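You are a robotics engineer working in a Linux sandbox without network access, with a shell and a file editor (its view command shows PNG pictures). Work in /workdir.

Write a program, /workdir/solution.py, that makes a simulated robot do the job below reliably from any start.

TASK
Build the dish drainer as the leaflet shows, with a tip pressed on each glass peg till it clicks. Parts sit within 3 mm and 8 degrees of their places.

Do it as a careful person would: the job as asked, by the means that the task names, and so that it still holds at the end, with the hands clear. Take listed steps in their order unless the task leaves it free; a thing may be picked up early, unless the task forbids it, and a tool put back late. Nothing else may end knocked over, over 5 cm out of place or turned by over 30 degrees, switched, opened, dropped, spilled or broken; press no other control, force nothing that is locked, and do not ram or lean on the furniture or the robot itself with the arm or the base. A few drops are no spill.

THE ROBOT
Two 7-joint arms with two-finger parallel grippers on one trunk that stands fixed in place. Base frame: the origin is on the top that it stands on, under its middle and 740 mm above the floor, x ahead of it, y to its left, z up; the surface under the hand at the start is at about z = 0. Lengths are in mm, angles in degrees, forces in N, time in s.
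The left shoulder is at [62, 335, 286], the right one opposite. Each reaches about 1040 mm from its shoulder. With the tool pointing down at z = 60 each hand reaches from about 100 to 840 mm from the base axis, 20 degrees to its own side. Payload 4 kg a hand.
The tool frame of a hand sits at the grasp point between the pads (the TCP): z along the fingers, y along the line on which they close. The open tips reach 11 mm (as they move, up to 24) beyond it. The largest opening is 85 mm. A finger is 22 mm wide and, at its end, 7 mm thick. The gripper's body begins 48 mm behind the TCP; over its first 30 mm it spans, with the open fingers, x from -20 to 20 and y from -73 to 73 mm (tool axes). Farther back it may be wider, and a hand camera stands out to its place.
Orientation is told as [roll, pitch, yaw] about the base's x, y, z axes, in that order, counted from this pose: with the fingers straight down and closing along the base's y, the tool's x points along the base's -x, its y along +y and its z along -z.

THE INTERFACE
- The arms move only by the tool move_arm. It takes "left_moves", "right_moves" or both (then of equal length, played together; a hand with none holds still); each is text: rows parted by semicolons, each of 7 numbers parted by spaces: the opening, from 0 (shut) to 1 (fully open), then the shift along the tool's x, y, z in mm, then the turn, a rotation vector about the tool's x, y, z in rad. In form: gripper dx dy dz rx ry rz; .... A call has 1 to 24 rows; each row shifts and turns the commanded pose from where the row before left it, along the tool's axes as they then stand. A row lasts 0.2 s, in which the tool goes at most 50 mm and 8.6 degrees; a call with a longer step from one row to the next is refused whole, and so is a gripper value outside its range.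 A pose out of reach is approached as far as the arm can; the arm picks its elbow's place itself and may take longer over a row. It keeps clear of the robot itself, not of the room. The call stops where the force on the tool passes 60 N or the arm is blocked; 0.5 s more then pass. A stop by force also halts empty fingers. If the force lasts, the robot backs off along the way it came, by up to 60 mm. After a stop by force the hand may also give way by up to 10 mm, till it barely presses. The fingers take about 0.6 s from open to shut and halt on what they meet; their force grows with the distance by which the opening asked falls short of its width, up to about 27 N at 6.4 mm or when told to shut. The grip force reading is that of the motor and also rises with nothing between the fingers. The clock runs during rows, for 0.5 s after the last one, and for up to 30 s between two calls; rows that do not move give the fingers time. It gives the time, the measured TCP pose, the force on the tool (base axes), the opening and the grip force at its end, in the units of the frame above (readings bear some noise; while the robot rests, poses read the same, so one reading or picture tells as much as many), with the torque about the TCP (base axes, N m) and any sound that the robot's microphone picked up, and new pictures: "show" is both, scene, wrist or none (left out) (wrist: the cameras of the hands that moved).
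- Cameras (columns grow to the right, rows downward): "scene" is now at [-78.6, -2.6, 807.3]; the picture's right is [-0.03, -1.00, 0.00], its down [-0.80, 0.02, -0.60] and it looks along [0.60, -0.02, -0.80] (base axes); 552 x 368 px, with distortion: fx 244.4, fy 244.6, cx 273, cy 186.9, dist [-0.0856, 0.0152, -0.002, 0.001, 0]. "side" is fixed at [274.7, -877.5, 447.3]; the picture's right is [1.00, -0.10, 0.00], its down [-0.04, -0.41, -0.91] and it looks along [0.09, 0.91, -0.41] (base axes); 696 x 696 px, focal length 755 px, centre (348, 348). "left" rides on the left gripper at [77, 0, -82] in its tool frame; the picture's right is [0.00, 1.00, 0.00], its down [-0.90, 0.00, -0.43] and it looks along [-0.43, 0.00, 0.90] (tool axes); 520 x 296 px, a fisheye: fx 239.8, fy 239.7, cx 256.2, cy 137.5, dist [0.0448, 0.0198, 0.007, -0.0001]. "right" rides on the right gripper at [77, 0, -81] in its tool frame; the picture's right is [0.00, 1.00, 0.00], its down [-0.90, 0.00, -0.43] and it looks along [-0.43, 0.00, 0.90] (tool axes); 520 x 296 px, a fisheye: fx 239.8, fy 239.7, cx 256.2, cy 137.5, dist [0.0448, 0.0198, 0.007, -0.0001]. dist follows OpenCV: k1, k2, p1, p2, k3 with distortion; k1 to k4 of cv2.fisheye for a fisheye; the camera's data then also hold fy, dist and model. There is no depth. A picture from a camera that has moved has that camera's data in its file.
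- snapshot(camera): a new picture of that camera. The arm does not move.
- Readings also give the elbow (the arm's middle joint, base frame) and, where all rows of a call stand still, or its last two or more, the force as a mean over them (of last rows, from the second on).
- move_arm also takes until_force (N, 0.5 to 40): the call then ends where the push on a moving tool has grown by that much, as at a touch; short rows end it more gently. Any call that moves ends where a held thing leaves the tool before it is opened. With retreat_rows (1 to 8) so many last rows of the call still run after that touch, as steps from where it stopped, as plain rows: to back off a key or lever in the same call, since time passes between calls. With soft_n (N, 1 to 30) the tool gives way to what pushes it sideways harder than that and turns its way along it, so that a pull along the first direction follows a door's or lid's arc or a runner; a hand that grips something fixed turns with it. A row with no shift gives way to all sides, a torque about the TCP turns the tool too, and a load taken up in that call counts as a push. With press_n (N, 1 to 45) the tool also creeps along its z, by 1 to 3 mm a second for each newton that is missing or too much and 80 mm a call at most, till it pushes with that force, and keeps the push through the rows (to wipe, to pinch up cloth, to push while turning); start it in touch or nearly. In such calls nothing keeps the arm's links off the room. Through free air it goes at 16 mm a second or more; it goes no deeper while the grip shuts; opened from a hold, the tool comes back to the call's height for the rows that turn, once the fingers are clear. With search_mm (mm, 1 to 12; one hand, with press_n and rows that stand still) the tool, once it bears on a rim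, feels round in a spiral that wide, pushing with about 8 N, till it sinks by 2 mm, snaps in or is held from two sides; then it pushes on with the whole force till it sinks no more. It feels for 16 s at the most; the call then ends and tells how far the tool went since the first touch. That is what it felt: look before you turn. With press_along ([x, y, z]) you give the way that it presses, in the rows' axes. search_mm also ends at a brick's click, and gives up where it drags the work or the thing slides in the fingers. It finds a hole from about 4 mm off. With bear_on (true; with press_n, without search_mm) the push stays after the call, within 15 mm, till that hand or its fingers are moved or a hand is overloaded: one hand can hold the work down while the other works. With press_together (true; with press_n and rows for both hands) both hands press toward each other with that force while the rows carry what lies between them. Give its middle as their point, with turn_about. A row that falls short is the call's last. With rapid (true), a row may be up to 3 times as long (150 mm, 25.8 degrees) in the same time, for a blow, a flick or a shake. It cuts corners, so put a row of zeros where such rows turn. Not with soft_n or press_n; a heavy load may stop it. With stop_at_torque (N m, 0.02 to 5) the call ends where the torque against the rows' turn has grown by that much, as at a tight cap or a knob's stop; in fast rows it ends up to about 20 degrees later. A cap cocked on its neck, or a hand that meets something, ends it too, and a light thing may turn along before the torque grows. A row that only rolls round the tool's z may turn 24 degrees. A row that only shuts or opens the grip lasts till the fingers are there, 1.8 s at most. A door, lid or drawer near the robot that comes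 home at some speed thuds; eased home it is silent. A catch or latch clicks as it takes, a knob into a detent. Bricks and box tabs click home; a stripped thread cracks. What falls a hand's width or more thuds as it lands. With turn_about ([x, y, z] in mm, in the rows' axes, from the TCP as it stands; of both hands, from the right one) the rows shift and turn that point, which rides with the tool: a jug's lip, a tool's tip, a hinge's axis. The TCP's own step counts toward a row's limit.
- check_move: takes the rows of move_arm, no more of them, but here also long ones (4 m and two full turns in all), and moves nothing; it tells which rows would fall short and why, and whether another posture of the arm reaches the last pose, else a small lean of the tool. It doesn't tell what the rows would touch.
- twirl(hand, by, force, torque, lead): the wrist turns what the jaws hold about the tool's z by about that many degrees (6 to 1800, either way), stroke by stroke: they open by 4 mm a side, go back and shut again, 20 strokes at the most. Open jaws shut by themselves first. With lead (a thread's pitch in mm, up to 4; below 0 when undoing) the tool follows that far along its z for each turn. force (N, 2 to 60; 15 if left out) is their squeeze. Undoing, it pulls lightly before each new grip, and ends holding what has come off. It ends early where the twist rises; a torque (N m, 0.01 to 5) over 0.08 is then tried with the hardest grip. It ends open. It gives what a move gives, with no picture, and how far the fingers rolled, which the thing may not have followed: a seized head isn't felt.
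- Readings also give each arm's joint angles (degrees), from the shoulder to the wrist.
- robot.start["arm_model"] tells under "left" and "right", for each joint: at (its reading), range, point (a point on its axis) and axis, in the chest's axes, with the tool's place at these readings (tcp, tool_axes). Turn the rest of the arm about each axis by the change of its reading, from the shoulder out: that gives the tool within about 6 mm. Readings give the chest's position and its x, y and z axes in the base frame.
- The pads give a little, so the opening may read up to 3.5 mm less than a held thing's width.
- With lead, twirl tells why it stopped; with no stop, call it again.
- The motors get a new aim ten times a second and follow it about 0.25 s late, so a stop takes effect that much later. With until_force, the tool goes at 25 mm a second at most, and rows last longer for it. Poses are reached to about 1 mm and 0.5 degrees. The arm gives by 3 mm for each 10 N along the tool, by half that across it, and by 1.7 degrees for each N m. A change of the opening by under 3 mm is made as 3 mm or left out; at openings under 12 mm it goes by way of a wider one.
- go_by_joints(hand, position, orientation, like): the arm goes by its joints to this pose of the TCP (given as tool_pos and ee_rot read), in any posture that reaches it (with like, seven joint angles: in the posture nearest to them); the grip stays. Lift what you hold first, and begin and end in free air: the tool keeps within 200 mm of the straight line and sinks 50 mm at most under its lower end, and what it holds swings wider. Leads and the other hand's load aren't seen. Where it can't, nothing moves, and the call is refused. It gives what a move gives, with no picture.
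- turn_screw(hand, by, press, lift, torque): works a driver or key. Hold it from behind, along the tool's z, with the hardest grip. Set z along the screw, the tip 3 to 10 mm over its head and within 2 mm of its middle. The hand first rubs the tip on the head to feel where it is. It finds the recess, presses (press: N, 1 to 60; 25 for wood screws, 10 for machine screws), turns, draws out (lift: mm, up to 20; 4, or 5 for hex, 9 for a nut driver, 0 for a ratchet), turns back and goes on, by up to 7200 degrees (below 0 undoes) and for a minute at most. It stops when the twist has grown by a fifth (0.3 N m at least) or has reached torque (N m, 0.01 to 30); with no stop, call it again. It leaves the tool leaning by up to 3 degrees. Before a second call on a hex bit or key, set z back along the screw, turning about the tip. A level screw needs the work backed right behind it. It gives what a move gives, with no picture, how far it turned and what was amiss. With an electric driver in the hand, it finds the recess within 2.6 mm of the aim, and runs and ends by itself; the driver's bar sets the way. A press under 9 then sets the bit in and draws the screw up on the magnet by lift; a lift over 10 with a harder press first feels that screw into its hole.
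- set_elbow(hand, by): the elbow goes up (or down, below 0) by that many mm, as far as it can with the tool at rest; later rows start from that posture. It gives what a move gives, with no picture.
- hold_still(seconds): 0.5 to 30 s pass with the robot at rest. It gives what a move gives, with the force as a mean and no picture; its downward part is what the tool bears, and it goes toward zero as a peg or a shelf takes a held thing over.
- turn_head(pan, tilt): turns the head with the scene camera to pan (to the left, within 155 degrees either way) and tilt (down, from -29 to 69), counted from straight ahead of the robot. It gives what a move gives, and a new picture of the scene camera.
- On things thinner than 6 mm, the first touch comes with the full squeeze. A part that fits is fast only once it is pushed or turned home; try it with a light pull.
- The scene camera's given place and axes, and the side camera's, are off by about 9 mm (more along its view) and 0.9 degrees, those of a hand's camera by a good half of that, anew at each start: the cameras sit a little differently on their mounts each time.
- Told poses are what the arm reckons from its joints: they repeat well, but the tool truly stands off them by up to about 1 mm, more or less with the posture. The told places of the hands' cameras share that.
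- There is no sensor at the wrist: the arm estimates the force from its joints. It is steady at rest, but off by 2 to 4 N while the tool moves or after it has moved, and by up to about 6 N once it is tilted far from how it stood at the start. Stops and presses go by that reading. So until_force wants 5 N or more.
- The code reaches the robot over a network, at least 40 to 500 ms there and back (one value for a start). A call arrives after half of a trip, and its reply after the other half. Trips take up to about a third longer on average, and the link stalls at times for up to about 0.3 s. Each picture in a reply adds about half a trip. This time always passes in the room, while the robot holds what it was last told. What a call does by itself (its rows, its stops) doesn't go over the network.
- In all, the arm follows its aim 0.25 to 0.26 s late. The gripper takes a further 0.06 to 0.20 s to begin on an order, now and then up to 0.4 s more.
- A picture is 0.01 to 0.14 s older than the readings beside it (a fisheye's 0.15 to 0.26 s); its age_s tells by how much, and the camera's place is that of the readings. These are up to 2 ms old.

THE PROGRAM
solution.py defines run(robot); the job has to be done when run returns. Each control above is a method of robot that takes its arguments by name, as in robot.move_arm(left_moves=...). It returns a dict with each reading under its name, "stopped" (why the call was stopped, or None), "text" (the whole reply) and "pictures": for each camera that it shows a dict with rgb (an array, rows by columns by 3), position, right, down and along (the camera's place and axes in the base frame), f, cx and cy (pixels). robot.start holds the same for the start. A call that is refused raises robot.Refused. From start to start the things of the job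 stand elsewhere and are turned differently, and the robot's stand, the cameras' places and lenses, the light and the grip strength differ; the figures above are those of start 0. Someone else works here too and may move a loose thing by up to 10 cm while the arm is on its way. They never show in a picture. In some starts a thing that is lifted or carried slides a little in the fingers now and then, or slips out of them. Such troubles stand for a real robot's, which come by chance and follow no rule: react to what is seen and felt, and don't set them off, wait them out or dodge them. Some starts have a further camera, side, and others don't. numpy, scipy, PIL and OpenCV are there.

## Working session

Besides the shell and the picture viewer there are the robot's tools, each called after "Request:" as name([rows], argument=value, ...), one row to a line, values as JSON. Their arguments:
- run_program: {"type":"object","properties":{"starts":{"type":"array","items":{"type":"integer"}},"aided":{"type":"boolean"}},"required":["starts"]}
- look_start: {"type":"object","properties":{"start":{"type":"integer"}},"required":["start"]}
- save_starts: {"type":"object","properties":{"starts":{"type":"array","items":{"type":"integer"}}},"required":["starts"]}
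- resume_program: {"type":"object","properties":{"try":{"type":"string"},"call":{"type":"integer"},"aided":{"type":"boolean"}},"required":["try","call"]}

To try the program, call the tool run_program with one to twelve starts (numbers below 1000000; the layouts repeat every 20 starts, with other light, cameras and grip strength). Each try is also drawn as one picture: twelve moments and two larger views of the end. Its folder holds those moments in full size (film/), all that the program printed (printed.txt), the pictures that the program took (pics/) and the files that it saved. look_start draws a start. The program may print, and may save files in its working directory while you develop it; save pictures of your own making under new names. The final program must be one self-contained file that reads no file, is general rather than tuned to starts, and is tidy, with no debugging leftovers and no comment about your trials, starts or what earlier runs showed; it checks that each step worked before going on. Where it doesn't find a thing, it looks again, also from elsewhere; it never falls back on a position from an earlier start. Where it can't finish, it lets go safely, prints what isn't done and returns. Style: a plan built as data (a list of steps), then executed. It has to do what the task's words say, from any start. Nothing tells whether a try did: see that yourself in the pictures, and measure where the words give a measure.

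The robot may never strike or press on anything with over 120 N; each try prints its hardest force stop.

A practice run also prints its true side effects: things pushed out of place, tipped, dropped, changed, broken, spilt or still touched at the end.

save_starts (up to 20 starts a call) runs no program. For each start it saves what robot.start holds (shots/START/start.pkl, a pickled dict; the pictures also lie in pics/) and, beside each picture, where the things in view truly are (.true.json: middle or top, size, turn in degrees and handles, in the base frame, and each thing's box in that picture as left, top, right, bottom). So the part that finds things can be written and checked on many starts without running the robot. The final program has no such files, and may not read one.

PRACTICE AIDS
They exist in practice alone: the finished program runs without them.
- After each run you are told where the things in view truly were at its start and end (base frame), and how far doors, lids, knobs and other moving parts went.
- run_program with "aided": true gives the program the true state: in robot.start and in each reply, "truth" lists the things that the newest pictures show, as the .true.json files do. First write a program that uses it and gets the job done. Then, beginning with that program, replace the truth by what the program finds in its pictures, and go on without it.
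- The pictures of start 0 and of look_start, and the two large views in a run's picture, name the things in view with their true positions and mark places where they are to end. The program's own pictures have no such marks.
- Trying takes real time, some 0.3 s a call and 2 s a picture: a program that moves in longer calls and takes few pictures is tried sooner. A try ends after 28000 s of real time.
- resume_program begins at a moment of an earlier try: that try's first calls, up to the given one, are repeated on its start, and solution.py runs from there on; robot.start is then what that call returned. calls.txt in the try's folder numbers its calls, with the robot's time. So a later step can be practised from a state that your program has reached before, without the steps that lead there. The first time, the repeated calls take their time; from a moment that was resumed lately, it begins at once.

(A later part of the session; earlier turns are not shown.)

```bash
cd /workdir && cat src/i_handling.py src/j_job.py
```

```text
# ---------------------------------------------------------------- taking, fitting and releasing

TOUCH = 7
# Spots round its aim, across and along the fingers' closing line, at which a part is tried in turn.
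PECKS = [(0, 0), (0, 0), (1.2, 0), (-1.2, 0), (0, 1.2), (0, -1.2), (2.4, 0), (-2.4, 0), (0, 0)]
# How a part may have slid in the fingers: mm downward, and mm by which its far end has swung.
SLIDES = [(0, 0), (5, 0), (10, 0), (0, 6), (0, -6), (0, 13), (0, -13)]


def beside(arm, goal, across, along):
    closing = unit(arm.T[:3, 1] * (1, 1, 0))
    return shift(*across * np.cross(closing, Z) + along * closing) @ goal


def poised(arm, goal, height):
    """The tool's pose that holds its load so high over a goal. A slight tilt is left as it is."""
    now = arm.aim @ arm.load.T
    T = arm.load.kind.nearest(goal, now) @ shift(z=height)
    if gap_between(now, T)[1] < min(0.7, 55 / arm.load.kind.size):
        T[:3, :3] = now[:3, :3]
    return T @ inverse(arm.load.T)


def height_over(arm, goal):
    return carry(inverse(goal) @ arm.T, arm.load.T[:3, 3])[2]


def lower(arm, goal, height, step, force=TOUCH):
    """Lowers the load toward a height over its goal till it bears. Returns the height that it gets to."""
    arm.glide(poised(arm, goal, height), step=step, until_force=force)
    arm.check_load()
    return height_over(arm, goal)


def peck(arm, goal, depth, into):
    """Feels gently how far the load starts into a slot of this depth."""
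    height = lower(arm, goal, depth + 3, 1.2)
    return depth - (height if height > depth + 4.5 else lower(arm, goal, depth - into, 1))


def lift(arm, goal, height):
    """Takes the load straight up to a height over its goal."""
    arm.glide(raised(arm.aim, max(height - height_over(arm, goal), 0) + slack(arm)), step=4)
    arm.check_load()


def slack(arm):
    """How far the arm has given under its push."""
    return 0.3 * max(arm.push - 2, 0)


def press(arm, seat, limit):
    """Pushes the tool down toward a pose till a click, in stages aimed anew, since the arm gives sideways."""
    for _ in range(14):
        if arm.clicked or arm.push > limit or arm.T[2, 3] < seat[2, 3] - 5:
            return
        arm.glide(pose([*seat[:2, 3], arm.aim[2, 3] - 2], arm.aim[:3, :3]), step=1)
        arm.check_load()


class Handler:
    def __init__(self, rig, scene, mover):
        self.rig, self.scene, self.mover = rig, scene, mover

    def take(self, job):
        """Picks a part up, if a last look shows it as it was."""
        arm, kind, grasp, planned = job.pick.arm, job.part.kind, job.grasp, job.part.T
        self.mover.set_fingers(arm, grasp.opening)
        self.mover.go(job.pick)
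        self.scene.update(arm.look(), job.part)
        part = next((part for part in self.scene.loose(kind) if part.lies_at(planned, 6, 12)), None)
        if part is None or self.scene.lost_near is not None and np.linalg.norm(self.scene.lost_near - part.middle) < 150:
            self.scene.misses.append(job.pick.path[1][0])
            raise Setback(f"things are not as they were last seen round the {kind.name}")
        T = kind.nearest(part.T, planned) @ inverse(planned) @ job.pick.path[1][0]
        stopped = arm.glide(backed(T, 14), until_force=9) or arm.glide(T, step=2, until_force=9)
        if not stopped:
            arm.grip(0)
        if stopped or not -4.5 < arm.opening - grasp.width < 2:
            arm.grip(grasp.opening)
            arm.glide(backed(T, STANDOFF), step=10)
            self.scene.misses.append(T)
            part.lead, part.inspected = 0, False
            raise Setback(f"the fingers missed the {kind.name}")
        self.scene.parts.remove(part)
        arm.load = Part.held(kind, from_twist(twist_of(inverse(arm.T) @ T) * (1, 0, 1, 0, 1, 0)) @ inverse(grasp.T), grasp)
        arm.job, arm.held_width, arm.clicked = job._replace(part=part), arm.opening, False
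        self.mover.expect(arm, arm.glide(raised(arm.aim, LIFT), step=8))

    def align(self, arm, hosts=()):
        """Sets right, by one picture, where the tool, its load and the parts that are to take the load are.
        Returns the share of the load's edges that the picture confirms."""
        view, load = arm.look(), arm.load
        arm.check_load()
        self.scene.locate(view, hosts)
        arm.adopt(view)

        def try_out(part, reaches):
            view.robot[-1] = Body(part.kind.model, view.chain[:1] + part.chain)
            return agreement(fit([self.scene.sight(view, view.robot[-1:])], part.chain[:1], reaches, 2.0), 1.2), part

        before = load.T
        best = try_out(load, (6, 3, 2))
        if best[0] < 0.55:
            pinch, down = shift(z=finger_end(arm.opening) - 10), arm.T[2, :3] * (-1, 0, -1)
            slid = [shift(*mm * down) @ pinch @ turn(Y, 110 * swing / load.kind.size) @ inverse(pinch) @ before
                    for mm, swing in SLIDES]
            other = max((try_out(Part.held(load.kind, T, arm.job.grasp, 4), (8, 5, 3, 2)) for T in slid),
                        key=lambda tried: tried[0])
            best = other if other[0] > max(best[0] + 0.15, 0.55) else best
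        arm.load = best[1]
        return best[0]

    def gauge(self, arm, slot):
        """Touches the load on the rim of its slot. That tells what a picture cannot: how far from the camera it is."""
        goal = self.scene.goal(slot)
        sunk = peck(arm, beside(arm, goal, 0, 3.5), slot.depth, 9)
        if sunk > 7.5:
            raise Setback(f"the {slot.kind.name} did not touch where it should")
        sight = arm.load.T[:3, 3] - arm.mount.T[:3, 3]
        arm.load = Part.held(slot.kind, shift(*sight * sunk / (arm.T[2, :3] @ sight)) @ arm.load.T, arm.job.grasp, 0.6)
        lift(arm, goal, slot.depth + 5)

    def bring_in(self, arm, slot):
        """Starts the load into its slot and, unless it is a push fit, lowers it to its seat. Returns that seat."""
        hosts = [self.scene.fitted(name) for name in slot.hosts]
        self.align(arm, hosts)
        lower(arm, self.scene.goal(slot), slot.depth + 7, 2)
        for attempt, offset in enumerate(PECKS):
            self.align(arm, hosts)
            if attempt == (0 if slot.clicks else 1):
                self.gauge(arm, slot)
                self.align(arm, hosts)
            goal = beside(arm, self.scene.goal(slot), *offset)
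            if peck(arm, goal, slot.depth, 6) > 2 and (slot.clicks or self.sink(arm, goal, hosts)):
                return goal
            lift(arm, goal, slot.depth + 5)
        raise Setback(f"the {slot.kind.name} does not go in")

    def sink(self, arm, goal, hosts):
        """Lowers a load that has entered its slot on to its seat."""
        for force in (9, 12):
            if lower(arm, goal, -6, 1.5, force) > SEATED - 1:
                self.align(arm, hosts)
            if height_over(arm, goal) < SEATED:
                return True
        return False

    def insert(self, place, slot):
        """Fits the part in hand into its slot and lets go. Returns the part."""
        arm = place.arm
        self.mover.go(place)
        goal = self.bring_in(arm, slot)
        if slot.clicks:
            press(arm, poised(arm, goal, 0), 26)
            if not arm.clicked and (self.align(arm) < 0.5 or height_over(arm, goal) < -SEATED
                                    or not Part(slot.kind, [Frame(arm.T @ arm.load.T)]).lies_at(goal, slot.depth, 12)):
                raise Setback(f"the {slot.kind.name} has not taken")
        part = Part.in_slot(slot, self.scene.goal(slot) @ shift(z=0 if arm.clicked else max(height_over(arm, goal), 0)))
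        part.fast = arm.clicked or not slot.clicks
        self.let_go(arm, part)
        return part

    def let_go(self, arm, part):
        """Takes the push off, opens and backs away from what is now this part of the scene."""
        arm.glide(raised(arm.aim, slack(arm)), step=2)
        self.scene.parts.append(part)
        arm.load = None
        arm.grip(arm.job.grasp.opening)
        self.mover.expect(arm, arm.glide(backed(arm.aim, RETREAT), step=12))

    def press_home(self, part):
        """Presses a tip that sits on its peg home with the ends of shut fingers. Returns the arm that did."""
        top = (0, 0, part.kind.hull[:, 2].max() + finger_end(0))
        poses = [pose(carry(self.scene.goal(part.slot), top), (turn(Z, yaw) @ HAND_DOWN)[:3, :3]) for yaw in range(0, 360, 30)]
        options = roomy([Option([(raised(T, 35), 0), (T, 0)], 0) for T in poses], self.scene.obstacles(without=[part]), -1)
        reach = next(iter(self.mover.reaches(options)), None)
        if reach is None:
            raise Setback(f"no hand gets at {part.slot.name}")
        arm = reach.arm
        self.mover.set_fingers(arm, 0)
        self.mover.go(reach)
        view, arm.clicked = arm.look(), False
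        self.scene.locate(view, [self.scene.fitted(name) for name in part.slot.hosts])
        arm.adopt(view)
        seat = pose(carry(self.scene.goal(part.slot), top), arm.aim[:3, :3])
        arm.glide(raised(seat, 14), seat, step=(4, 1), until_force=TOUCH)
        press(arm, seat, 28)
        part.fast = arm.clicked or arm.push > 24 and abs(arm.T[2, 3] - seat[2, 3]) < 1.5
        self.mover.expect(arm, arm.glide(raised(seat, RETREAT), step=12))
        return arm

    def set_down(self, place):
        """Sets the part in hand down at the end of a path and lets go."""
        arm, kind = place.arm, place.arm.load.kind
        goal = place.path[1][0] @ arm.load.T
        self.mover.go(place)
        self.align(arm)
        T = goal @ inverse(arm.load.T)
        arm.glide(raised(T, 8), raised(T, -10), step=(3, 1), until_force=6)
        arm.check_load()
        self.let_go(arm, Part.lying(kind, goal))

    def put_back(self, place, stand):
        """Returns the part in hand to a vacant stand."""
        self.mover.go(place)
        self.bring_in(place.arm, Slot("stand", stand.kind, inverse(self.scene.kit.T) @ stand.T, STAND_DEPTH))
        self.let_go(place.arm, stand)

    def abandon(self, arm):
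        """Lowers the part in hand on to whatever is under it and lets go."""
        arm.glide(raised(arm.aim, -400), step=3, until_force=TOUCH)
        part = Part.lying(arm.load.kind, arm.T @ arm.load.T)
        self.let_go(arm, part)
        self.scene.forget(part)
# ---------------------------------------------------------------- carrying out the plan


class Builder:
    def __init__(self, robot):
        self.rig = Rig(robot)
        self.scene = Scene(self.rig)
        self.mover = Mover(self.rig, self.scene)
        self.lookout, self.chooser, self.handler = (
            helper(self.rig, self.scene, self.mover) for helper in (Lookout, Chooser, Handler))

    def done(self, slot):
        part = self.scene.fitted(slot.name)
        return part is not None and part.home

    def undone(self):
        return [slot for slot in PLAN if not self.done(slot)]

    def carry_out(self, slot):
        """Works on one step till it is done or has failed too often."""
        setbacks = 0
        for _ in range(40):
            if self.done(slot) or setbacks > 7 or not all(map(self.scene.fitted, slot.hosts)):
                return
            try:
                self.clear_hands()
                if not self.advance(slot):
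                    return
            except Setback as setback:
                setbacks += 1
                print(f"{slot.name}: {setback}")

    def advance(self, slot):
        """Does the next thing that a step needs. False if there is nothing left to try."""
        scene, fitted = self.scene, self.scene.fitted(slot.name)
        if fitted:
            self.secure(fitted)
            return True
        goal = scene.goal(slot)
        self.lookout.glance()
        if scene.missing() and (scene.lost_near is not None or not scene.loose(slot.kind)):
            self.lookout.search(goal[:3, 3] if scene.lost_near is None else scene.lost_near)
            return bool(scene.loose(slot.kind) or scene.fitted(slot.name))
        scene.lost_near = None
        parts = sorted(scene.loose(slot.kind), key=lambda part: np.linalg.norm(part.middle - goal[:3, 3]))
        for part in parts:
            if part.lead < CLEAR_LEAD and not part.inspected:
                self.lookout.inspect(part)
                return True
            job = self.chooser.job(part, [goal], slot.depth, steep=slot.clicks)
            if job:
                self.handler.take(job)
                self.check(self.handler.insert(job.place, slot), job.place.arm)
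                return True
        for job in filter(None, map(self.chooser.staging, parts)):
            self.handler.take(job)
            self.handler.set_down(job.place)
            return True
        scene.misses = []
        for part in parts:
            part.lead, part.inspected = 0, False
        raise Setback(f"no hand gets at a {slot.kind.name}")

    def secure(self, part):
        """Sees to a part that is in its slot but not known to be home."""
        if part.slot.clicks:
            self.check(part, self.handler.press_home(part))
        else:
            part.fast = True
            self.lookout.verify(part, [])

    def check(self, part, arm):
        view = arm.look()
        self.scene.locate(view)
        self.lookout.verify(part, [view])

    def review(self):
        """Looks whether all that was fitted still sits in its place."""
        try:
            self.clear_hands()
            views = self.lookout.overview()
            for part in [part for part in self.scene.parts if part.home]:
                self.lookout.verify(part, views)
        except Setback as setback:
            print(setback)

    def clear_hands(self):
        """Puts down what a hand still holds after a setback, or notes where it was lost."""
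        for arm in self.rig.arms:
            try:
                arm.check_load()
                if arm.load:
                    self.put_away(arm)
            except Slipped:
                self.scene.lost_near, arm.load = arm.T[:3, 3] * (1, 1, 0.2), None

    def put_away(self, arm):
        kind, picked = arm.load.kind, arm.job.part
        for stand in self.scene.vacant(self.scene.stocked([kind]))[-1:]:
            place = self.chooser.putting(arm, [stand.T], STAND_DEPTH)
            if place and not arm.job.returned:
                arm.job = arm.job._replace(returned=True)
                return self.handler.put_back(place, stand)
        goals = [goal for rest in kind.handy or kind.rests for goal in self.chooser.free_places(picked, rest)]
        place = self.chooser.putting(arm, goals + [picked.T] * (not picked.standing), 10)
        return self.handler.set_down(place) if place else self.handler.abandon(arm)

    def finish(self):
        """Empties the hands and takes them clear."""
        for action in [self.clear_hands] * 3 + [lambda arm=arm: self.mover.park(arm) for arm in self.rig.arms]:
            try:
                action()
            except Setback as setback:
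                print(setback)


def run(robot):
    builder = Builder(robot)
    try:
        builder.lookout.prepare()
        for _ in range(3):
            for slot in builder.undone():
                builder.carry_out(slot)
            builder.review()
            if not builder.undone():
                break
    except Setback as setback:
        print(setback)
    builder.finish()
    undone = [slot.name for slot in builder.undone()]
    print("Not done: " + ", ".join(undone) if undone else "The dish drainer is built.")
```

```bash
cd /workdir && cat src/d_arm.py src/f_paths.py src/h_choosing.py
```

```text
# ---------------------------------------------------------------- the arms

HAND_DOWN = pose(axes=np.diag([-1.0, 1, -1]))
STILL = np.zeros((2, 6))
ENDLESS = np.array([True, False, True, False, True, False, True])


class Kinematics:
    """One arm's joints (radians), for choosing postures and foreseeing joint moves."""

    def __init__(self, told, chest):
        self.points = carry(chest, told["point"])
        self.axes = unit(np.array(told["axis"]) @ chest[:3, :3].T)
        self.zero = np.radians(told["at"])
        self.limits = np.radians(told["range"])
        x, _, z = np.array(told["tool_axes"], float)
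        self.tool = chest @ pose(told["tcp"], axes_along(z, x))
        self.foot = self.points[0] * (1, 1, 0)
        self.sense = np.sign(self.axes[0, 2])

    def forward(self, joints):
        """For each posture: the joints' points and axes, and the tool's pose."""
        n = len(joints)
        turns = Rotation.from_rotvec(((joints - self.zero)[..., None] * self.axes).reshape(-1, 3))
        turns = turns.as_matrix().reshape(n, 7, 3, 3)
        R, p = np.tile(np.eye(3), (n, 1, 1)), np.zeros((n, 3))
        points, axes = np.empty((n, 7, 3)), np.empty((n, 7, 3))
        for k in range(7):
            points[:, k], axes[:, k] = R @ self.points[k] + p, R @ self.axes[k]
            R = R @ turns[:, k]
            p = points[:, k] - R @ self.points[k]
        tools = np.tile(np.eye(4), (n, 1, 1))
        tools[:, :3, :3], tools[:, :3, 3] = R @ self.tool[:3, :3], R @ self.tool[:3, 3] + p
        return points, axes, tools

    def strain(self, joints):
        """How awkward each posture is, and the slope of that."""
        half = (self.limits[:, 1] - self.limits[:, 0]) / 2
        used = ((joints - self.limits.mean(1)) / half).clip(-1.05, 1.05)
        sideways = np.array([0, 0, 0.25, 0, 0.04, 0, 0.02])
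        return (used ** 10 + sideways * joints ** 2).sum(1), 10 * used ** 9 / half + 2 * sideways * joints

    def solve(self, targets, seeds, ease=0.0, rounds=24):
        """The postures near the seeds that reach the targets, and which of them do so inside the limits."""
        joints = np.array(seeds, float)
        for k in range(rounds):
            points, axes, tools = self.forward(joints)
            miss = np.hstack([(targets[:, :3, 3] - tools[:, :3, 3]) / 400,
                              Rotation.from_matrix(targets[:, :3, :3] @ tools[:, :3, :3].swapaxes(1, 2)).as_rotvec()])
            J = np.concatenate([np.cross(axes, tools[:, None, :3, 3] - points) / 400, axes], 2).swapaxes(1, 2)
            wish = (-ease * self.strain(joints)[1]).clip(-0.3, 0.3) * (k < rounds - 5)
            rest = miss[..., None] - J @ wish[..., None]
            step = wish + (J.swapaxes(1, 2) @ np.linalg.solve(J @ J.swapaxes(1, 2) + 0.002 * np.eye(6), rest))[..., 0]
            joints += step / np.maximum(1, abs(step).max(1, keepdims=True) / 0.5)
            if ease:
                joints = np.where(ENDLESS, (joints + np.pi) % (2 * np.pi) - np.pi, joints)
        margin = np.radians([10, 6, 10, 4, 10, 5, 10])
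        inside = ((joints > self.limits[:, 0] + margin) & (joints < self.limits[:, 1] - margin)).all(1)
        return joints, inside & (np.linalg.norm(miss, axis=1) < 0.004) & (joints[:, 3] > np.radians(18))

    def seeds(self, target):
        wrist = carry(target, (0, 0, -310)) - self.foot
        bearing = self.sense * np.arctan2(wrist[1], wrist[0])
        return [[bearing + 0.6 * elbow, 0.5, elbow, 1.6, -0.4 * elbow, 1.1, roll]
                for elbow in (-0.9, 0, 0.9) for roll in (-1.6, 1.6)]

    def link_balls(self, points):
        """The upper arm and the forearm as balls."""
        along = np.vstack([np.linspace(points[1], points[3], 8)[2:], np.linspace(points[3], points[5], 7)[1:]])
        return np.column_stack([along, np.full(len(along), 56.0)])

    def column(self):
        return Model.of([rod(self.foot, self.foot + 170 * Z, 47, UNKNOWN),
                         rod(self.foot + 170 * Z, self.foot + 335 * Z, 60, UNKNOWN)])


def twists_between(start, end, step):
    """A straight move as rows of at most this length."""
    distance, angle = gap_between(start, end)
    count = int(max(distance / step, angle / 7) + 1)
    spin = twist_of(inverse(start) @ end)[3:] / count
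    axes = [start[:3, :3] @ cv2.Rodrigues(k * spin)[0] for k in range(count)]
    return [np.r_[(end - start)[:3, 3] @ R / count, spin] for R in axes]


class Setback(Exception):
    """An action did not go as planned."""


class Slipped(Setback):
    """The thing in hand has left the fingers."""


class Arm:
    """One arm's readings and plain moves. Poses are true ones: told ones, set right by what the camera saw."""

    def __init__(self, rig, name):
        self.rig, self.name = rig, name
        start = rig.reading
        chest = pose(start["chest position"], Rotation.from_matrix(np.transpose(start["chest axes"])).as_matrix())
        self.kin = Kinematics(start["arm_model"][name], chest)
        self.asked = min(self.opening, FULL_OPENING)
        self.error, self.steady = np.eye(4), self.told
        self.mount = None
        self.load, self.job, self.held_width, self.clicked = None, None, None, False

    def read(self, what):
        return self.rig.reading[f"{self.name}_{what}"]

    @property
    def told(self):
        turned = Rotation.from_euler("xyz", self.read("ee_rot"), degrees=True).as_matrix()
        return pose(self.read("tool_pos"), turned) @ HAND_DOWN

    @property
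    def T(self):
        return self.error @ self.told

    @property
    def aim(self):
        """The tool's pose without the jitter of its joints; moves are counted from here."""
        return self.error @ self.steady

    @property
    def joints(self):
        return np.radians(self.read("joint angles"))

    @property
    def opening(self):
        return self.read("gripper_width")

    @property
    def push(self):
        """The upward force on the tool."""
        return self.read("contact_force")[2]

    def play(self, twists, **options):
        """One call of rows, each a shift and a turn of the tool. Returns why it was stopped, if it was."""
        rows = "; ".join(" ".join(f"{value:.5f}" for value in (self.asked / FULL_OPENING, *twist)) for twist in twists)
        self.rig.call("move_arm", **{f"{self.name}_moves": rows}, **options)
        heard = self.rig.reading["text"].partition("heard:")[2].partition("\n")[0]
        self.clicked |= "snap" in heard or "click" in heard
        due = self.steady
        for twist in twists:
            due = due @ from_twist(twist)
        self.steady = self.told
        if np.any(twists):
            jitter = (self.steady - due)[:3, 3]
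            self.steady[:3, 3] -= 0.7 * jitter * (abs(jitter) < 1.2)
        else:
            self.steady[:3, 3] = due[:3, 3]
        return self.rig.reading["stopped"]

    def glide(self, *poses, step=40.0, **options):
        """Straight through the poses. Returns why the move was stopped, if it was."""
        legs = zip((self.aim, *poses), poses, np.broadcast_to(step, len(poses)))
        twists = [twist for leg in legs for twist in twists_between(*leg)]
        for k in range(0, len(twists), 24):
            stopped = self.play(twists[k:k + 24], **options)
            if stopped:
                return stopped
        return None

    def grip(self, opening):
        self.asked = float(np.clip(opening, 0, FULL_OPENING))
        self.play(STILL)

    def check_load(self):
        left = "left the tool" in (self.rig.reading.get("stopped") or "")
        if self.load and (left or self.opening < max(self.held_width - 2.5, self.held_width / 2)):
            raise Slipped(f"the {self.load.kind.name} slipped out of the {self.name} hand")

    def swing(self, joints, T):
        """By the joints to this pose, in this posture."""
        told = inverse(self.error) @ T @ HAND_DOWN
        self.rig.call("go_by_joints", hand=self.name, position=told[:3, 3].tolist(), like=np.degrees(joints).tolist(),
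                      orientation=Rotation.from_matrix(told[:3, :3]).as_euler("xyz", degrees=True).tolist())
        self.steady = self.told
        return self.rig.reading["stopped"]

    def look(self):
        """A view from the hand's camera; its chain is the tool's frame and the camera's mount."""
        self.play(STILL, show="wrist")
        pictures = self.rig.reading["pictures"]
        picture = pictures.get(self.name) or self.rig.robot.snapshot(camera=self.name)["pictures"][self.name]
        if self.mount is None:
            self.mount = Frame(inverse(self.told) @ camera_pose(picture), (4, 4, 8), 0.6)
        tool = Frame(self.T, 0.4, 0.08)
        robot = [Body(finger_model(self.opening), [tool]), Body(hand_mask(self.opening), [tool]),
                 Body(Model.joined([self.kin.column(), self.rig.other(self).solids()]), [])]
        if self.load:
            robot.append(Body(self.load.kind.model, [tool] + self.load.chain))
        return View(picture, [tool, self.mount], robot)

    def adopt(self, view):
        """Takes over where the newest view shows the tool to be."""
        self.error = view.chain[0].T @ inverse(self.told)

    def balls(self):
        points, _, _ = self.kin.forward(self.joints[None])
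        return np.vstack([self.kin.link_balls(points[0]), balls_at(self.T, np.vstack(hand_balls(self.opening)))])

    def solids(self):
        return Model.joined([as_solids(self.balls()), self.kin.column()])


def camera_pose(picture):
    return pose(picture["position"], axes_along(picture["along"], picture["right"]))


class Rig:
    """The robot and its newest readings."""

    def __init__(self, robot):
        self.robot, self.reading = robot, robot.start
        self.arms = [Arm(self, "left"), Arm(self, "right")]

    def call(self, control, **arguments):
        try:
            self.reading = getattr(self.robot, control)(**arguments)
        except self.robot.Refused as refusal:
            raise Setback(f"{control} was refused: {refusal}") from None

    def other(self, arm):
        return self.arms[arm is self.arms[0]]

    def head_view(self, pan, tilt):
        self.call("turn_head", pan=pan, tilt=tilt)
        picture = self.reading["pictures"]["scene"]
        return View(picture, [Frame(camera_pose(picture), 12, 1.5)], [Body(arm.solids(), []) for arm in self.arms])
# ---------------------------------------------------------------- choosing postures and travelling between them

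# A path is a list of tool poses, each with the fingers' opening there.
Option = namedtuple("Option", "path cost")
Reach = namedtuple("Reach", "arm path joints cost")
FINGER_ROOM, HAND_ROOM, ARM_ROOM, TRAVEL_ROOM = 0.7, 3.0, 15.0, 18.0
TRAVEL_HEIGHTS = (120.0, 165.0, 235.0)


def raised(T, by):
    return shift(z=by) @ T


def backed(T, by):
    return T @ shift(z=-by)


def hand_room(path, solids):
    """Spare room round the hand along a path; below zero where it would touch."""
    stops = [path[0]]
    for (start, _), (end, opening) in zip(path, path[1:]):
        count = int(gap_between(start, end)[0] / 12) + 1
        stops += [(start + (end - start) * (k + 1) / count, opening) for k in range(count)]
    room = np.inf
    for T, opening in sorted(stops, key=lambda stop: stop[0][2, 3]):
        fingers, rest = hand_balls(opening)
        balls = np.vstack([fingers + (0, 0, 0, FINGER_ROOM), rest + (0, 0, 0, HAND_ROOM)])
        room = min(room, ball_gap(balls_at(T, balls), solids))
        if room < 0:
            break
    return room


def roomy(options, solids, least=0.0):
    """The options that the hand has room for, the tight ones made dearer."""
    rooms = [hand_room(option.path, solids) for option in options]
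    return [Option(option.path, option.cost + 0.6 / (1 + room)) for option, room in zip(options, rooms) if room >= least]


class Mover:
    """Finds postures that an arm can take without touching anything, and brings it there."""

    def __init__(self, rig, scene):
        self.rig, self.scene = rig, scene

    def reach(self, arm, options, start):
        """The cheapest way for an arm to follow one of the options, coming from a posture; or None."""
        if not options:
            return None
        kin, solids = arm.kin, self.scene.obstacles(apart_from=arm)
        seeds = np.array([kin.seeds(option.path[0][0]) for option in options])
        tries = seeds.shape[1]
        joints, good, strain, stages = seeds.reshape(-1, 7), True, 0, []
        for k in range(len(options[0].path)):
            targets = np.repeat([option.path[k][0] for option in options], tries, 0)
            joints, reached = kin.solve(targets, joints, *((0.0, 6) if k else (0.5, 24)))
            good, strain = good & reached, np.maximum(strain, kin.strain(joints)[0])
            stages.append(joints)
        stages = np.stack(stages, 1)
        costs = np.repeat([option.cost for option in options], tries) + strain + 0.25 * abs(stages[:, 0] - start).max(1)
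        for k in sorted(np.nonzero(good)[0], key=lambda k: costs[k]):
            if all(ball_gap(kin.link_balls(points), solids) > ARM_ROOM for points in kin.forward(stages[k])[0]):
                return Reach(arm, options[k // tries].path, stages[k], costs[k])
        return None

    def reaches(self, options):
        """The way of each empty hand to follow one of the options, the cheapest first."""
        found = [self.reach(arm, options, arm.joints) for arm in self.rig.arms if arm.load is None]
        return sorted(filter(None, found), key=lambda reach: reach.cost + self.changeover(reach.arm))

    def carried(self, arm):
        """The hand and its load as balls in the tool's frame."""
        balls = list(hand_balls(arm.opening))
        if arm.load:
            balls.append(balls_at(arm.load.T, arm.load.kind.skin))
        return np.vstack(balls)

    def swing_is_clear(self, arm, start, end, room):
        count = int(np.degrees(abs(end - start).max()) / 5) + 4
        points, _, tools = arm.kin.forward(np.linspace(start, end, count))
        other = as_solids(self.rig.other(arm).balls())
        solids = Model.joined([self.scene.obstacles(), other])
        around = Model.joined([self.scene.obstacles(apart_from=arm), other])
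        hand = self.carried(arm)
        return all(ball_gap(balls_at(tool, hand), solids) > room and ball_gap(arm.kin.link_balls(p), around) > 5
                   for p, tool in zip(points, tools))

    def heights(self, arm, T, joints):
        """This pose and higher ones, each with its posture; of those only the high ones, if there are any."""
        balls = balls_at(T, self.carried(arm))
        lowest = (balls[:, 2] - balls[:, 3]).min()
        result = [(T, joints)]
        for level in TRAVEL_HEIGHTS:
            if level > lowest + 10:
                higher = raised(T, level - lowest)
                found, reached = arm.kin.solve(higher[None], result[-1][1][None], rounds=10)
                if not reached[0] or ball_gap(balls_at(higher, hand_balls(arm.opening)[1]), self.scene.obstacles()) < 0:
                    break
                result.append((higher, found[0]))
        return result[1:] if len(result) > 1 and lowest < TRAVEL_HEIGHTS[0] - 10 else result

    def route(self, arm, T, joints):
        """A pose to rise to, postures to swing through, and the pose to come down from."""
        ends = sorted(itertools.product(self.heights(arm, arm.T, arm.joints), self.heights(arm, T, joints)),
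                      key=lambda pair: pair[0][0][2, 3] + pair[1][0][2, 3])
        for room in (TRAVEL_ROOM, TRAVEL_ROOM / 3):
            for (up, start), (down, end) in ends:
                if self.swing_is_clear(arm, start, end, room):
                    return up, [start, end], down
            for (up, start), (down, end) in (ends[-1], ends[0]):
                for share in (0.5, 0.2, 0.8):
                    via = start + share * (end - start)
                    via[1:6] = np.radians([5, np.degrees(via[2]) / 2, 85, 0, 80])
                    if self.swing_is_clear(arm, start, via, room) and self.swing_is_clear(arm, via, end, room):
                        return up, [start, via, end], down
        raise Setback(f"the {arm.name} arm has no free way to its goal")

    def stages(self, arm, start, end):
        """Cuts a joint move into pieces that each keep near to a straight line."""
        places = arm.kin.forward(np.linspace(start, end, 9))[2][:, :3, 3]
        astray = np.linalg.norm(places - np.linspace(places[0], places[-1], 9), axis=1).max()
        if astray < 130 and places[:, 2].min() > min(places[0, 2], places[-1, 2]) - 30:
            return [end]
        return self.stages(arm, start, (start + end) / 2) + self.stages(arm, (start + end) / 2, end)

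    def go(self, reach):
        """Brings an arm to the start of its path, with the other one out of the way."""
        self.park(self.rig.other(reach.arm))
        self.travel(reach.arm, reach.path[0][0], reach.joints[0])

    def travel(self, arm, T, joints):
        """Brings the tool to a pose in free air, in the given posture."""
        up, postures, down = self.route(arm, T, joints)
        if up[2, 3] > arm.T[2, 3] + 1:
            self.expect(arm, arm.glide(up))
        steps = [q for a, b in zip(postures, postures[1:]) for q in self.stages(arm, a, b)]
        for q in steps[:-1]:
            self.expect(arm, arm.swing(q, arm.kin.forward(q[None])[2][0]))
        self.expect(arm, arm.swing(steps[-1], down))
        if down is not T:
            self.expect(arm, arm.glide(T))
        if gap_between(arm.T, T)[0] > 6:
            raise Setback(f"the {arm.name} arm fell short of its goal")

    def expect(self, arm, stopped):
        """Checks a move through free air."""
        arm.check_load()
        if stopped:
            raise Setback(f"the {arm.name} arm was stopped: {stopped}")

    def rise(self, arm):
        """Lifts a hand clear of the parts."""
        top = self.heights(arm, arm.T, arm.joints)[:2][-1][0]
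        if top[2, 3] > arm.T[2, 3] + 1:
            self.expect(arm, arm.glide(top))

    def set_fingers(self, arm, opening):
        """Opens or narrows an empty hand, higher up if it has no room for that here."""
        if hand_room([(arm.T, max(opening, arm.opening))], self.scene.obstacles()) < 5:
            self.rise(arm)
        if abs(arm.opening - opening) > 1.5:
            arm.grip(opening)

    def parking(self, arm):
        return np.radians([10 * arm.kin.sense * np.sign(arm.kin.foot[1]), -18, 0, 72, 0, 58, 0])

    def parked(self, arm):
        return abs(arm.joints - self.parking(arm)).max() < 0.3

    def changeover(self, arm):
        """The cost of getting the other arm out of this one's way."""
        return 0 if self.parked(self.rig.other(arm)) else 0.4

    def park(self, arm):
        if not self.parked(arm):
            self.travel(arm, arm.kin.forward(self.parking(arm)[None])[2][0], self.parking(arm))
# ---------------------------------------------------------------- choosing a hand and a grasp

Job = namedtuple("Job", "part grasp pick place cost returned", defaults=(False,))
STANDOFF, LIFT, HOVER, RETREAT = 45.0, 40.0, 14.0, 40.0


def workable(T):
    """Whether the fingers point downward enough and close on a level line."""
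    return T[2, 2] < -0.45 and abs(T[2, 1]) < 0.25


def takings(part, grasp):
    return [Option([(backed(T, STANDOFF), grasp.opening), (T, grasp.opening), (T, grasp.width),
                    (raised(T, LIFT), grasp.width)], 0)
            for T in (part.T @ symmetry @ grasp.T for symmetry in part.kind.symmetries) if workable(T)]


def puttings(kind, goals, depth, tool, grasp):
    """The ways to the goals for a part that is held with the tool at this pose in its frame."""
    return [Option([(raised(T, depth + HOVER), grasp.width), (T, grasp.width), (T, grasp.opening),
                    (backed(T, RETREAT), grasp.opening)], 0)
            for T in (goal @ symmetry @ tool for goal in goals for symmetry in kind.symmetries) if workable(T)]


class Chooser:
    def __init__(self, rig, scene, mover):
        self.rig, self.scene, self.mover = rig, scene, mover

    def missed(self, T):
        """Whether a grasp like this one has failed lately."""
        return any(np.linalg.norm(T[:3, 3] - miss[:3, 3]) < 8 and T[:3, 2] @ miss[:3, 2] > 0.98
                   and abs(T[:3, 1] @ miss[:3, 1]) > 0.93 for miss in self.scene.misses[-3:])

    def job(self, part, goals, depth, steep=False):
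        """The cheapest way to take a part, if need be from nearly over its top, and bring it to one of the goals."""
        best, solids = None, self.scene.obstacles(without=[part])
        for grasp in (grasp for grasp in part.kind.grasps if not steep or grasp.T[2, 2] < -0.85):
            if best and grasp.cost > best.grasp.cost + 0.25 * best.cost - 0.2:
                break
            takes, puts = takings(part, grasp), puttings(part.kind, goals, depth, grasp.T, grasp)
            takes = puts and roomy([take for take in takes if not self.missed(take.path[1][0])], solids)
            puts = takes and roomy(puts, solids)
            for arm in self.rig.arms if puts else ():
                pick = self.mover.reach(arm, takes, arm.joints)
                place = pick and self.mover.reach(arm, puts, pick.joints[-1])
                if place:
                    cost = grasp.cost + pick.cost + place.cost + self.mover.changeover(arm)
                    if best is None or cost < best.cost:
                        best = Job(part, grasp, pick, place, cost)
        return best

    def putting(self, arm, goals, depth):
        """The cheapest way to bring what an arm already holds to one of the goals, or None."""
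        puts = puttings(arm.load.kind, goals, depth, inverse(arm.load.T), arm.job.grasp)
        return self.mover.reach(arm, roomy(puts, self.scene.obstacles()), arm.joints)

    def free_places(self, part, rest):
        """A few poses on the tray or the mat where a part has room to lie this way."""
        kit, solids, places = self.scene.kit.T, self.scene.obstacles(without=[part]), []
        spots = level_grid((-150, 70), (-378, 380), 0, 30).reshape(-1, 3)
        outline = thinned(carry(rest, part.kind.hull) * (1, 1, 0), 4)
        outline = np.vstack([outline + (x, y, 0) for x in (-14, -7, 0, 7, 14) for y in (-14, -7, 0, 7, 14)])
        outline, height = thinned(outline, 2.5), -carry(rest, part.kind.hull)[:, 2].min()
        for spot in sorted(spots, key=lambda spot: np.linalg.norm(spot - (-30, RAIL_Y, 0))):
            for yaw in (0, 90):
                T = kit @ shift(*spot) @ turn(Z, yaw)
                ground = ground_under(carry(T, outline), solids)
                if np.ptp(ground) < 1.5 and ground.max() < TRAY_FLOOR + 2 and np.linalg.norm(T[:2, 3] - part.middle[:2]) > 25:
                    T[2, 3] = ground.mean() + height
                    places += [T @ rest, T @ turn(Z, 180) @ rest]
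            if len(places) >= 8:
                break
        return places[::4] if part.kind.round and abs(rest[2, 2]) > 0.9 else places

    def staging(self, part):
        """A way to set a part down where, or as, it is easier to take; or None."""
        jobs = (self.job(part, self.free_places(part, rest), 0) for rest in part.kind.handy)
        return next(filter(None, jobs), None)
```

```bash
cd /workdir && cat src/b_parts.py src/b_plan.py src/z_dev.py exp/part1.py
```

```text
# ---------------------------------------------------------------- how each part can lie and be held

# T: the tool in the part's frame; play: degrees by which the part may stand askew about the tool's x.
Grasp = namedtuple("Grasp", "T width opening cost play")
STEEP = (0, 15, -15, 30, -30, 45, -45)
SLANTED = (45, -45, 55, -55)
CROSSWISE = (90, -90, 70, -70, 110, -110)
OVERTURNED = (135, -135)


def pinches(point, closing, width, spare, pasts, tilts=STEEP, sides=(0,), approach=-Z, cost=0.0, play=0.4):
    """Grasps with this point between the pads, the fingers' ends so far past it and their middle beside it."""
    grasps = []
    for tilt, past, side in itertools.product(tilts, pasts, sides):
        z = carry(turn(closing, tilt), approach)
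        T = pose(point, np.column_stack([np.cross(closing, z), closing, z])) @ shift(side, 0, past - finger_end(width))
        price = cost + 0.02 * min(abs(tilt), 60) + 0.02 * abs(side) + 0.5 * (1 - (past + 1) / (max(pasts) + 1))
        grasps.append(Grasp(T, width, min(width + spare, FULL_OPENING), price, play))
    return grasps


def thinned(points, cell):
    return points[np.unique(np.round(points / cell), axis=0, return_index=True)[1]]


def edge_points(model):
    return thinned(np.vstack([model.outline(1e4 * eye, 5e-4)[0] for eye in (*np.eye(3), *-np.eye(3))]), 1.5)


class Kind:
    """A sort of part. Its rests are the ways it can lie, the handiest first; it may be set down in the first few."""

    def __init__(self, name, count, model, colour, turns, rests, handy, grasps):
        self.name, self.count, self.model, self.colour = name, count, model, colour
        self.symmetries = [turn(Z, 360 * k / turns) for k in range(turns)]
        self.round = turns > 2
        self.hull, self.tinted = edge_points(model), edge_points(model.only((model.colour == colour).all(1)))
        self.middle = (self.hull.min(0) + self.hull.max(0)) / 2
        self.foot = self.hull[self.hull[:, 2] < 1]
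        self.size = np.linalg.norm(np.ptp(self.hull, axis=0))
        self.skin = np.pad(thinned(self.hull, 14), ((0, 0), (0, 1)), constant_values=3)
        self.rests = [rest @ shift(*-self.middle) for rest in rests]
        self.handy = self.rests[:handy]
        self.grasps = [grasp for grasp in sorted(grasps, key=lambda grasp: grasp.cost)
                       if ball_gap(balls_at(grasp.T, hand_balls(grasp.width)[1]), model) > 0]

    def nearest(self, T, like):
        """Of the poses that look the same as this one, the nearest to another."""
        if self.round:
            return pose(T[:3, 3], axes_along(T[:3, 2], like[:3, 0]))
        return min((T @ symmetry for symmetry in self.symmetries), key=lambda S: gap_between(S, like)[1])


UPRIGHT, UPSIDE_DOWN = np.eye(4), turn(Y, 180)

PEG = Kind("glass peg", 5, PEG_MODEL, BAMBOO, 12, [UPRIGHT, turn(Y, 90)], 2,
           pinches((0, 0, 70), Y, 11.7, 16, (28, 20, 12), tilts=(0, 15, -15, 30, -30))
           + pinches((0, 0, 65), Y, 11.7, 16, (3,), tilts=SLANTED, sides=(-8, 8))
           + pinches((0, 0, 50), Y, 11.7, 16, (3,), tilts=CROSSWISE[:2]))
TIP = Kind("peg tip", 5, TIP_MODEL, TEAL, 12, [UPRIGHT, turn(Y, 90), UPSIDE_DOWN], 3,
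           pinches((0, 0, 8), Y, 16.8, 14, (5.5, 3, 1), tilts=(0, 15, -15, 30, -30))
           + pinches((0, 0, 8), Y, 16.8, 14, (4.5, 2.5), tilts=SLANTED, sides=(-6.5, 6.5))
           + pinches((0, 0, 7), Y, 16.8, 14, (4,), tilts=OVERTURNED, sides=(0, -4, 4))
           + pinches((0, 0, 8), Y, 16.8, 14, (4,), tilts=CROSSWISE + (180, 160, -160))
           + pinches((0, 0, 8), Y, 16.8, 6, (4.5,), tilts=(0,), cost=0.8)
           + pinches((0, 0, 8), Y, 16.8, 6, (4.5,), tilts=SLANTED, sides=(-6.5, 6.5), cost=0.8))
RAIL = Kind("bamboo rail", 2, RAIL_MODEL, BAMBOO, 2, [UPRIGHT, turn(X, 90), turn(Y, 90), UPSIDE_DOWN], 2,
            [grasp for y in (-15, 15, 45, -45, 75, -75)
             for grasp in pinches((0, y, 12), X, 24.2, 10, (7, 3, 0), cost=0.01 * abs(y + 15))]
            + [grasp for closing, approach, width in ((X, Z, 24.2), (Z, X, 22), (-Z, X, 22)) for y in (-55, 55)
               for grasp in pinches((0, y, 11), closing, width, 14, (2,), SLANTED, approach=approach, cost=1)])
HOOP = Kind("plate hoop", 6, HOOP_MODEL, TEAL, 2, [UPRIGHT, turn(X, 90)], 0,
            pinches((0, 0, 92), Y, 12, 8, (8, 5), tilts=(0, 15, -15, 30, -30), play=2.5)
            + [grasp for x in (-50, 50) for grasp in
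               pinches((x, 0, 68), X, 4.6, 14, (2,), tilts=SLANTED, sides=(-8.5, 8.5), cost=1)])
POT = Kind("cutlery pot", 1, POT_MODEL, TEAL, 2, [UPRIGHT, turn(X, 90), turn(Y, 90), UPSIDE_DOWN], 3,
           pinches((0, 0, 64), Y, 56, 16, (12, 5), tilts=STEEP + OVERTURNED)
           + [grasp for s in (-1, 1) for grasp in pinches((s * 43.75, 0, 70), X, 2.5, 16, (8, 4), cost=1.2)])
DIVIDER = Kind("pot divider", 1, DIVIDER_MODEL, CREAM, 2, [UPRIGHT, turn(Y, 90)], 0,
               pinches((0, 0, 86), X, 11.7, 14, (7, 4), tilts=(0, 15, -15, 30, -30))
               + pinches((0, 0, 86), Y, 35.2, 12, (3,), tilts=STEEP + SLANTED, sides=(0, -8, 8), cost=1))
KINDS = [PEG, TIP, RAIL, HOOP, POT, DIVIDER]
# ---------------------------------------------------------------- the plan, in the leaflet's order

# place: the part's pose in the kit's frame; depth: how far it goes in; hosts: the steps whose parts take it.
Slot = namedtuple("Slot", "name kind place depth hosts clicks", defaults=((), False))

SEATED, STAND_DEPTH = 2.5, 19
STANDS = {PEG: PEG_STANDS, HOOP: HOOP_STANDS, DIVIDER: [DIVIDER_STAND]}
PLAN = (
    [Slot(f"peg {k + 1}", PEG, shift(x, y, TRAY_FLOOR), 21) for k, (x, y) in enumerate(SOCKETS)]
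    + [Slot(f"tip {k + 1}", TIP, shift(x, y, TRAY_FLOOR + 88.4), 9.2, (f"peg {k + 1}",), clicks=True)
       for k, (x, y) in enumerate(SOCKETS)]
    + [Slot(f"rail {k + 1}", RAIL, shift(x, RAIL_Y, TRAY_FLOOR), 14) for k, x in enumerate(RAIL_XS)]
    + [Slot(f"hoop {k + 1}", HOOP, shift(np.mean(RAIL_XS), RAIL_Y + y, 27), 16, ("rail 1", "rail 2"))
       for k, y in enumerate(HOOP_HOLES)]
    + [Slot("pot", POT, shift(*POT_XY, TRAY_FLOOR), 13.4),
       Slot("divider", DIVIDER, shift(*POT_XY, TRAY_FLOOR + 4), 72, ("pot",))])


# ======== development hooks
import pickle as _pk, time as _tm, os as _os
np.set_printoptions(suppress=True, linewidth=200, precision=2)
cv2.setNumThreads(1)
_LOG = dict(slot=None, views=[], n=0, t0=_tm.time(), rig=None, scene=None)
def six(T): v=twist_of(T); return np.r_[v[:3],np.degrees(v[3:])].round(2)
def desc(p):
    T=p.T; return f"{p.kind.name.split()[-1]}{p.middle.round(1).tolist()} tilt{np.degrees(np.arccos(T[2,2].clip(-1,1))):.0f} yaw{np.degrees(np.arctan2(T[1,1],T[0,1]))-90:.0f} d{p.seen_from:.0f} L{p.lead:.2f}"
def say(*a):
    r=_LOG['rig']; print(f"[{r.reading['time']:.0f}s c{_LOG['n']} r{_tm.time()-_LOG['t0']:.0f} p{_tm.process_time():.0f}]",*a,file=open('log.txt','a'))
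def _wrap(cls,name):
    def deco(f):
        old=getattr(cls,name)
        setattr(cls,name,lambda *a,**k: f(old,*a,**k))
    return deco
@_wrap(Rig,'__init__')
def _(old,s,robot): old(s,robot); _LOG['rig']=s; _pk.dump({k:v for k,v in robot.start.items() if k!='pictures'},open('start.pkl','wb'))
@_wrap(Scene,'__init__')
def _(old,s,rig): old(s,rig); _LOG['scene']=s
@_wrap(Rig,'call')
def _(old,s,c,**k):
    old(s,c,**k); _LOG['n']+=1
    with open('replies.txt','a') as f: f.write(f"--- {_LOG['n']} {c} { {a:(b if len(str(b))<60 else str(b)[:60]+'..') for a,b in k.items()} }\n{s.reading['text']}\n")
    r=s.reading; extra=[l for l in r['text'].split('\n') if l and not l.startswith(('left joints allow','right joints allow','left_','right_','time','chest','head pan','truth','picture'))]
    for arm in s.arms:
        sl=_LOG['slot']
        if sl and arm.load and c=='move_arm' and f'{arm.name}_moves' in k and 'show' not in k:
            P=arm.T@arm.load.T; G=_LOG['scene'].goal(sl); d=six(inverse(G)@sl.kind.nearest(P,G))
            say('    mv',len(k[f'{arm.name}_moves'].split(';')),{a:b for a,b in k.items() if 'moves' not in a},'foot',d.round(1),'F',np.round(arm.read('contact_force'),1),'w',arm.opening,*[e.split('; the commanded')[0].replace('the force on the tool changed by as much as was asked','F')[:170] for e in extra]); return
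    if r['stopped'] or any('sound' in e for e in extra): say('    !',c,*[e[:170] for e in extra])
def _pstate(p): return dict(kind=p.kind.name,chain=[(f.T.copy(),f.expected.copy(),f.spread.copy()) for f in p.chain],seen=p.seen_from,standing=p.standing,slot=p.slot.name if p.slot else None,home=p.home,lead=p.lead,inspected=p.inspected,fast=p.fast)
@_wrap(Arm,'look')
def _(old,s):
    v=old(s); sc=_LOG['scene']; r=s.rig.reading; i=len(_LOG['views']); v.number=i; _LOG['views'].append(1)
    _os.makedirs('views',exist_ok=True)
    _pk.dump(dict(cam=s.name,pic=r['pictures'].get(s.name),reading={k:x for k,x in r.items() if k!='pictures'},error={a.name:a.error for a in s.rig.arms},mount=s.mount.T.copy(),mount0=s.mount.expected,mounts={a.name:a.mount and a.mount.T.copy() for a in s.rig.arms},asked={a.name:a.asked for a in s.rig.arms},held=s.held_width,
        kit=sc.kit.T.copy(),parts=[_pstate(p) for p in sc.parts],load=_pstate(s.load) if s.load else None,grasp=tuple(s.job.grasp) if s.job else None,clutter=sc.clutter,call=_LOG['n']),open(f'views/{i}.pkl','wb'))
    return v
@_wrap(Scene,'update')
def _(old,s,view,*a,**k):
    before=list(s.parts); t=_tm.time(); r=old(s,view,*a,**k)
    gone=[p for p in before if p not in s.parts]; new=[p for p in s.parts if p not in before]
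    if gone or new or a: say(f"  view {getattr(view,'number','-')} ({_tm.time()-t:.1f}s)",*['-'+desc(p)+';' for p in gone],*['+'+desc(p)+';' for p in new])
    return r
@_wrap(Lookout,'fit_camera')
def _(old,s,arm,views,first):
    r=old(s,arm,views,first); say('camera',arm.name,r,six(inverse(arm.mount.expected)@arm.mount.T),'kit',six(s.scene.kit.T),'err',six(arm.error)); return r
@_wrap(Lookout,'search')
def _(old,s,*a,**k):
    r=old(s,*a,**k); say('search done; missing',[k.name for k in s.scene.missing()]); return r
@_wrap(Chooser,'job')
def _(old,s,part,goals,depth,*a,**k):
    t=_tm.time(); j=old(s,part,goals,depth,*a,**k)
    f=lambda T:f"tilt{np.degrees(np.arccos(-T[2,2].clip(-1,1))):.0f} cam{np.degrees(np.arctan2(T[1,0],T[0,0])):.0f}"
    say(f'job {_tm.time()-t:.1f}s',desc(part),j and f"{j.pick.arm.name} g{[g is j.grasp for g in part.kind.grasps].index(True)} cost{j.cost:.2f} pick {f(j.pick.path[1][0])} place {f(j.place.path[1][0])}"); return j
@_wrap(Handler,'take')
def _(old,s,job):
    old(s,job); a=job.pick.arm; say('  taken w',a.held_width,'load',six(job.grasp.T@a.load.T).round(1))
@_wrap(Handler,'align')
def _(old,s,arm,*a,**k):
    e0=arm.T; l0=arm.load.T; r=old(s,arm,*a,**k); L=arm.load; m=carry(arm.T@L.T,L.kind.middle)
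    tr=[np.array(t['centre'])-m for t in s.rig.reading.get('truth') or [] if t['name']==L.kind.name]; tr=[d for d in tr if np.linalg.norm(d)<25]
    say('  align',len(_LOG['views'])-1,'load',six(arm.load.T@inverse(l0)).round(1),'tool',six(inverse(e0)@arm.T)[:3].round(1),f'ok {r:.2f}',*[f'TRUE{(d@arm.T[:3,:3]).round(1)}' for d in tr]); return r
@_wrap(Handler,'gauge')
def _(old,s,arm,slot):
    l0=arm.load.T; old(s,arm,slot); say('  gauge',six(arm.load.T@inverse(l0))[:3].round(1))
@_wrap(Scene,'forget')
def _(old,s,part): say('  FORGET',desc(part)); return old(s,part)
@_wrap(Rig,'head_view')
def _(old,s,*a):
    v=old(s,*a); _os.makedirs('views',exist_ok=True); _pk.dump(dict(pic=s.reading['pictures']['scene'],reading={k:x for k,x in s.reading.items() if k!='pictures'}),open(f"views/head{_LOG['n']}.pk",'wb')); return v
@_wrap(Handler,'insert')
def _(old,s,job,slot):
    _LOG['slot']=slot
    try: return old(s,job,slot)
    finally: _LOG['slot']=None
@_wrap(Handler,'press_home')
def _(old,s,part): say('  PRESS_HOME'); return old(s,part)
@_wrap(Handler,'set_down')
def _(old,s,place): say('  SET_DOWN',place.path[1][0][:3,3].round()); return old(s,place)
@_wrap(Scene,'misfit')
def _(old,s,part,views):
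    r=old(s,part,views); say('  misfit',part.slot.name,[v.number for v in views],r and np.round(r,1),r and round(agreement(s.refine(part,views,(2,)),1.2),2)); return r
@_wrap(Builder,'review')
def _(old,s): say('===== REVIEW'); return old(s)
class _TimeUp(BaseException): pass
@_wrap(Builder,'advance')
def _(old,s,slot):
    if s.rig.reading['time']>_LOG.get('limit',2200): raise _TimeUp()
    return old(s,slot)
_START=int(_os.getcwd().split('start')[-1]) if 'start' in _os.getcwd() else -1
_run=run
def run(robot):
    try: _run(robot)
    except _TimeUp: print('TIME UP')
    except Exception:
        import traceback; say(traceback.format_exc()); raise
@_wrap(Builder,'carry_out')
def _(old,s,slot): say('=====',slot.name); return old(s,slot)
_print=print
def print(*a,**k):
    if 'file' in k: return _print(*a,**k)
    say('PRINT',*a); _print(*a,**k)
_LOG['limit']=780
_ALL=list(PLAN)
_A=[s for s in _ALL if s.kind not in (PEG,TIP)]; _B=[s for s in _ALL if s.kind in (PEG,TIP)]
Builder.undone=lambda self:[s for s in (_A if _START in (21,22,25,28,27) else _B) if not self.done(s)]
```

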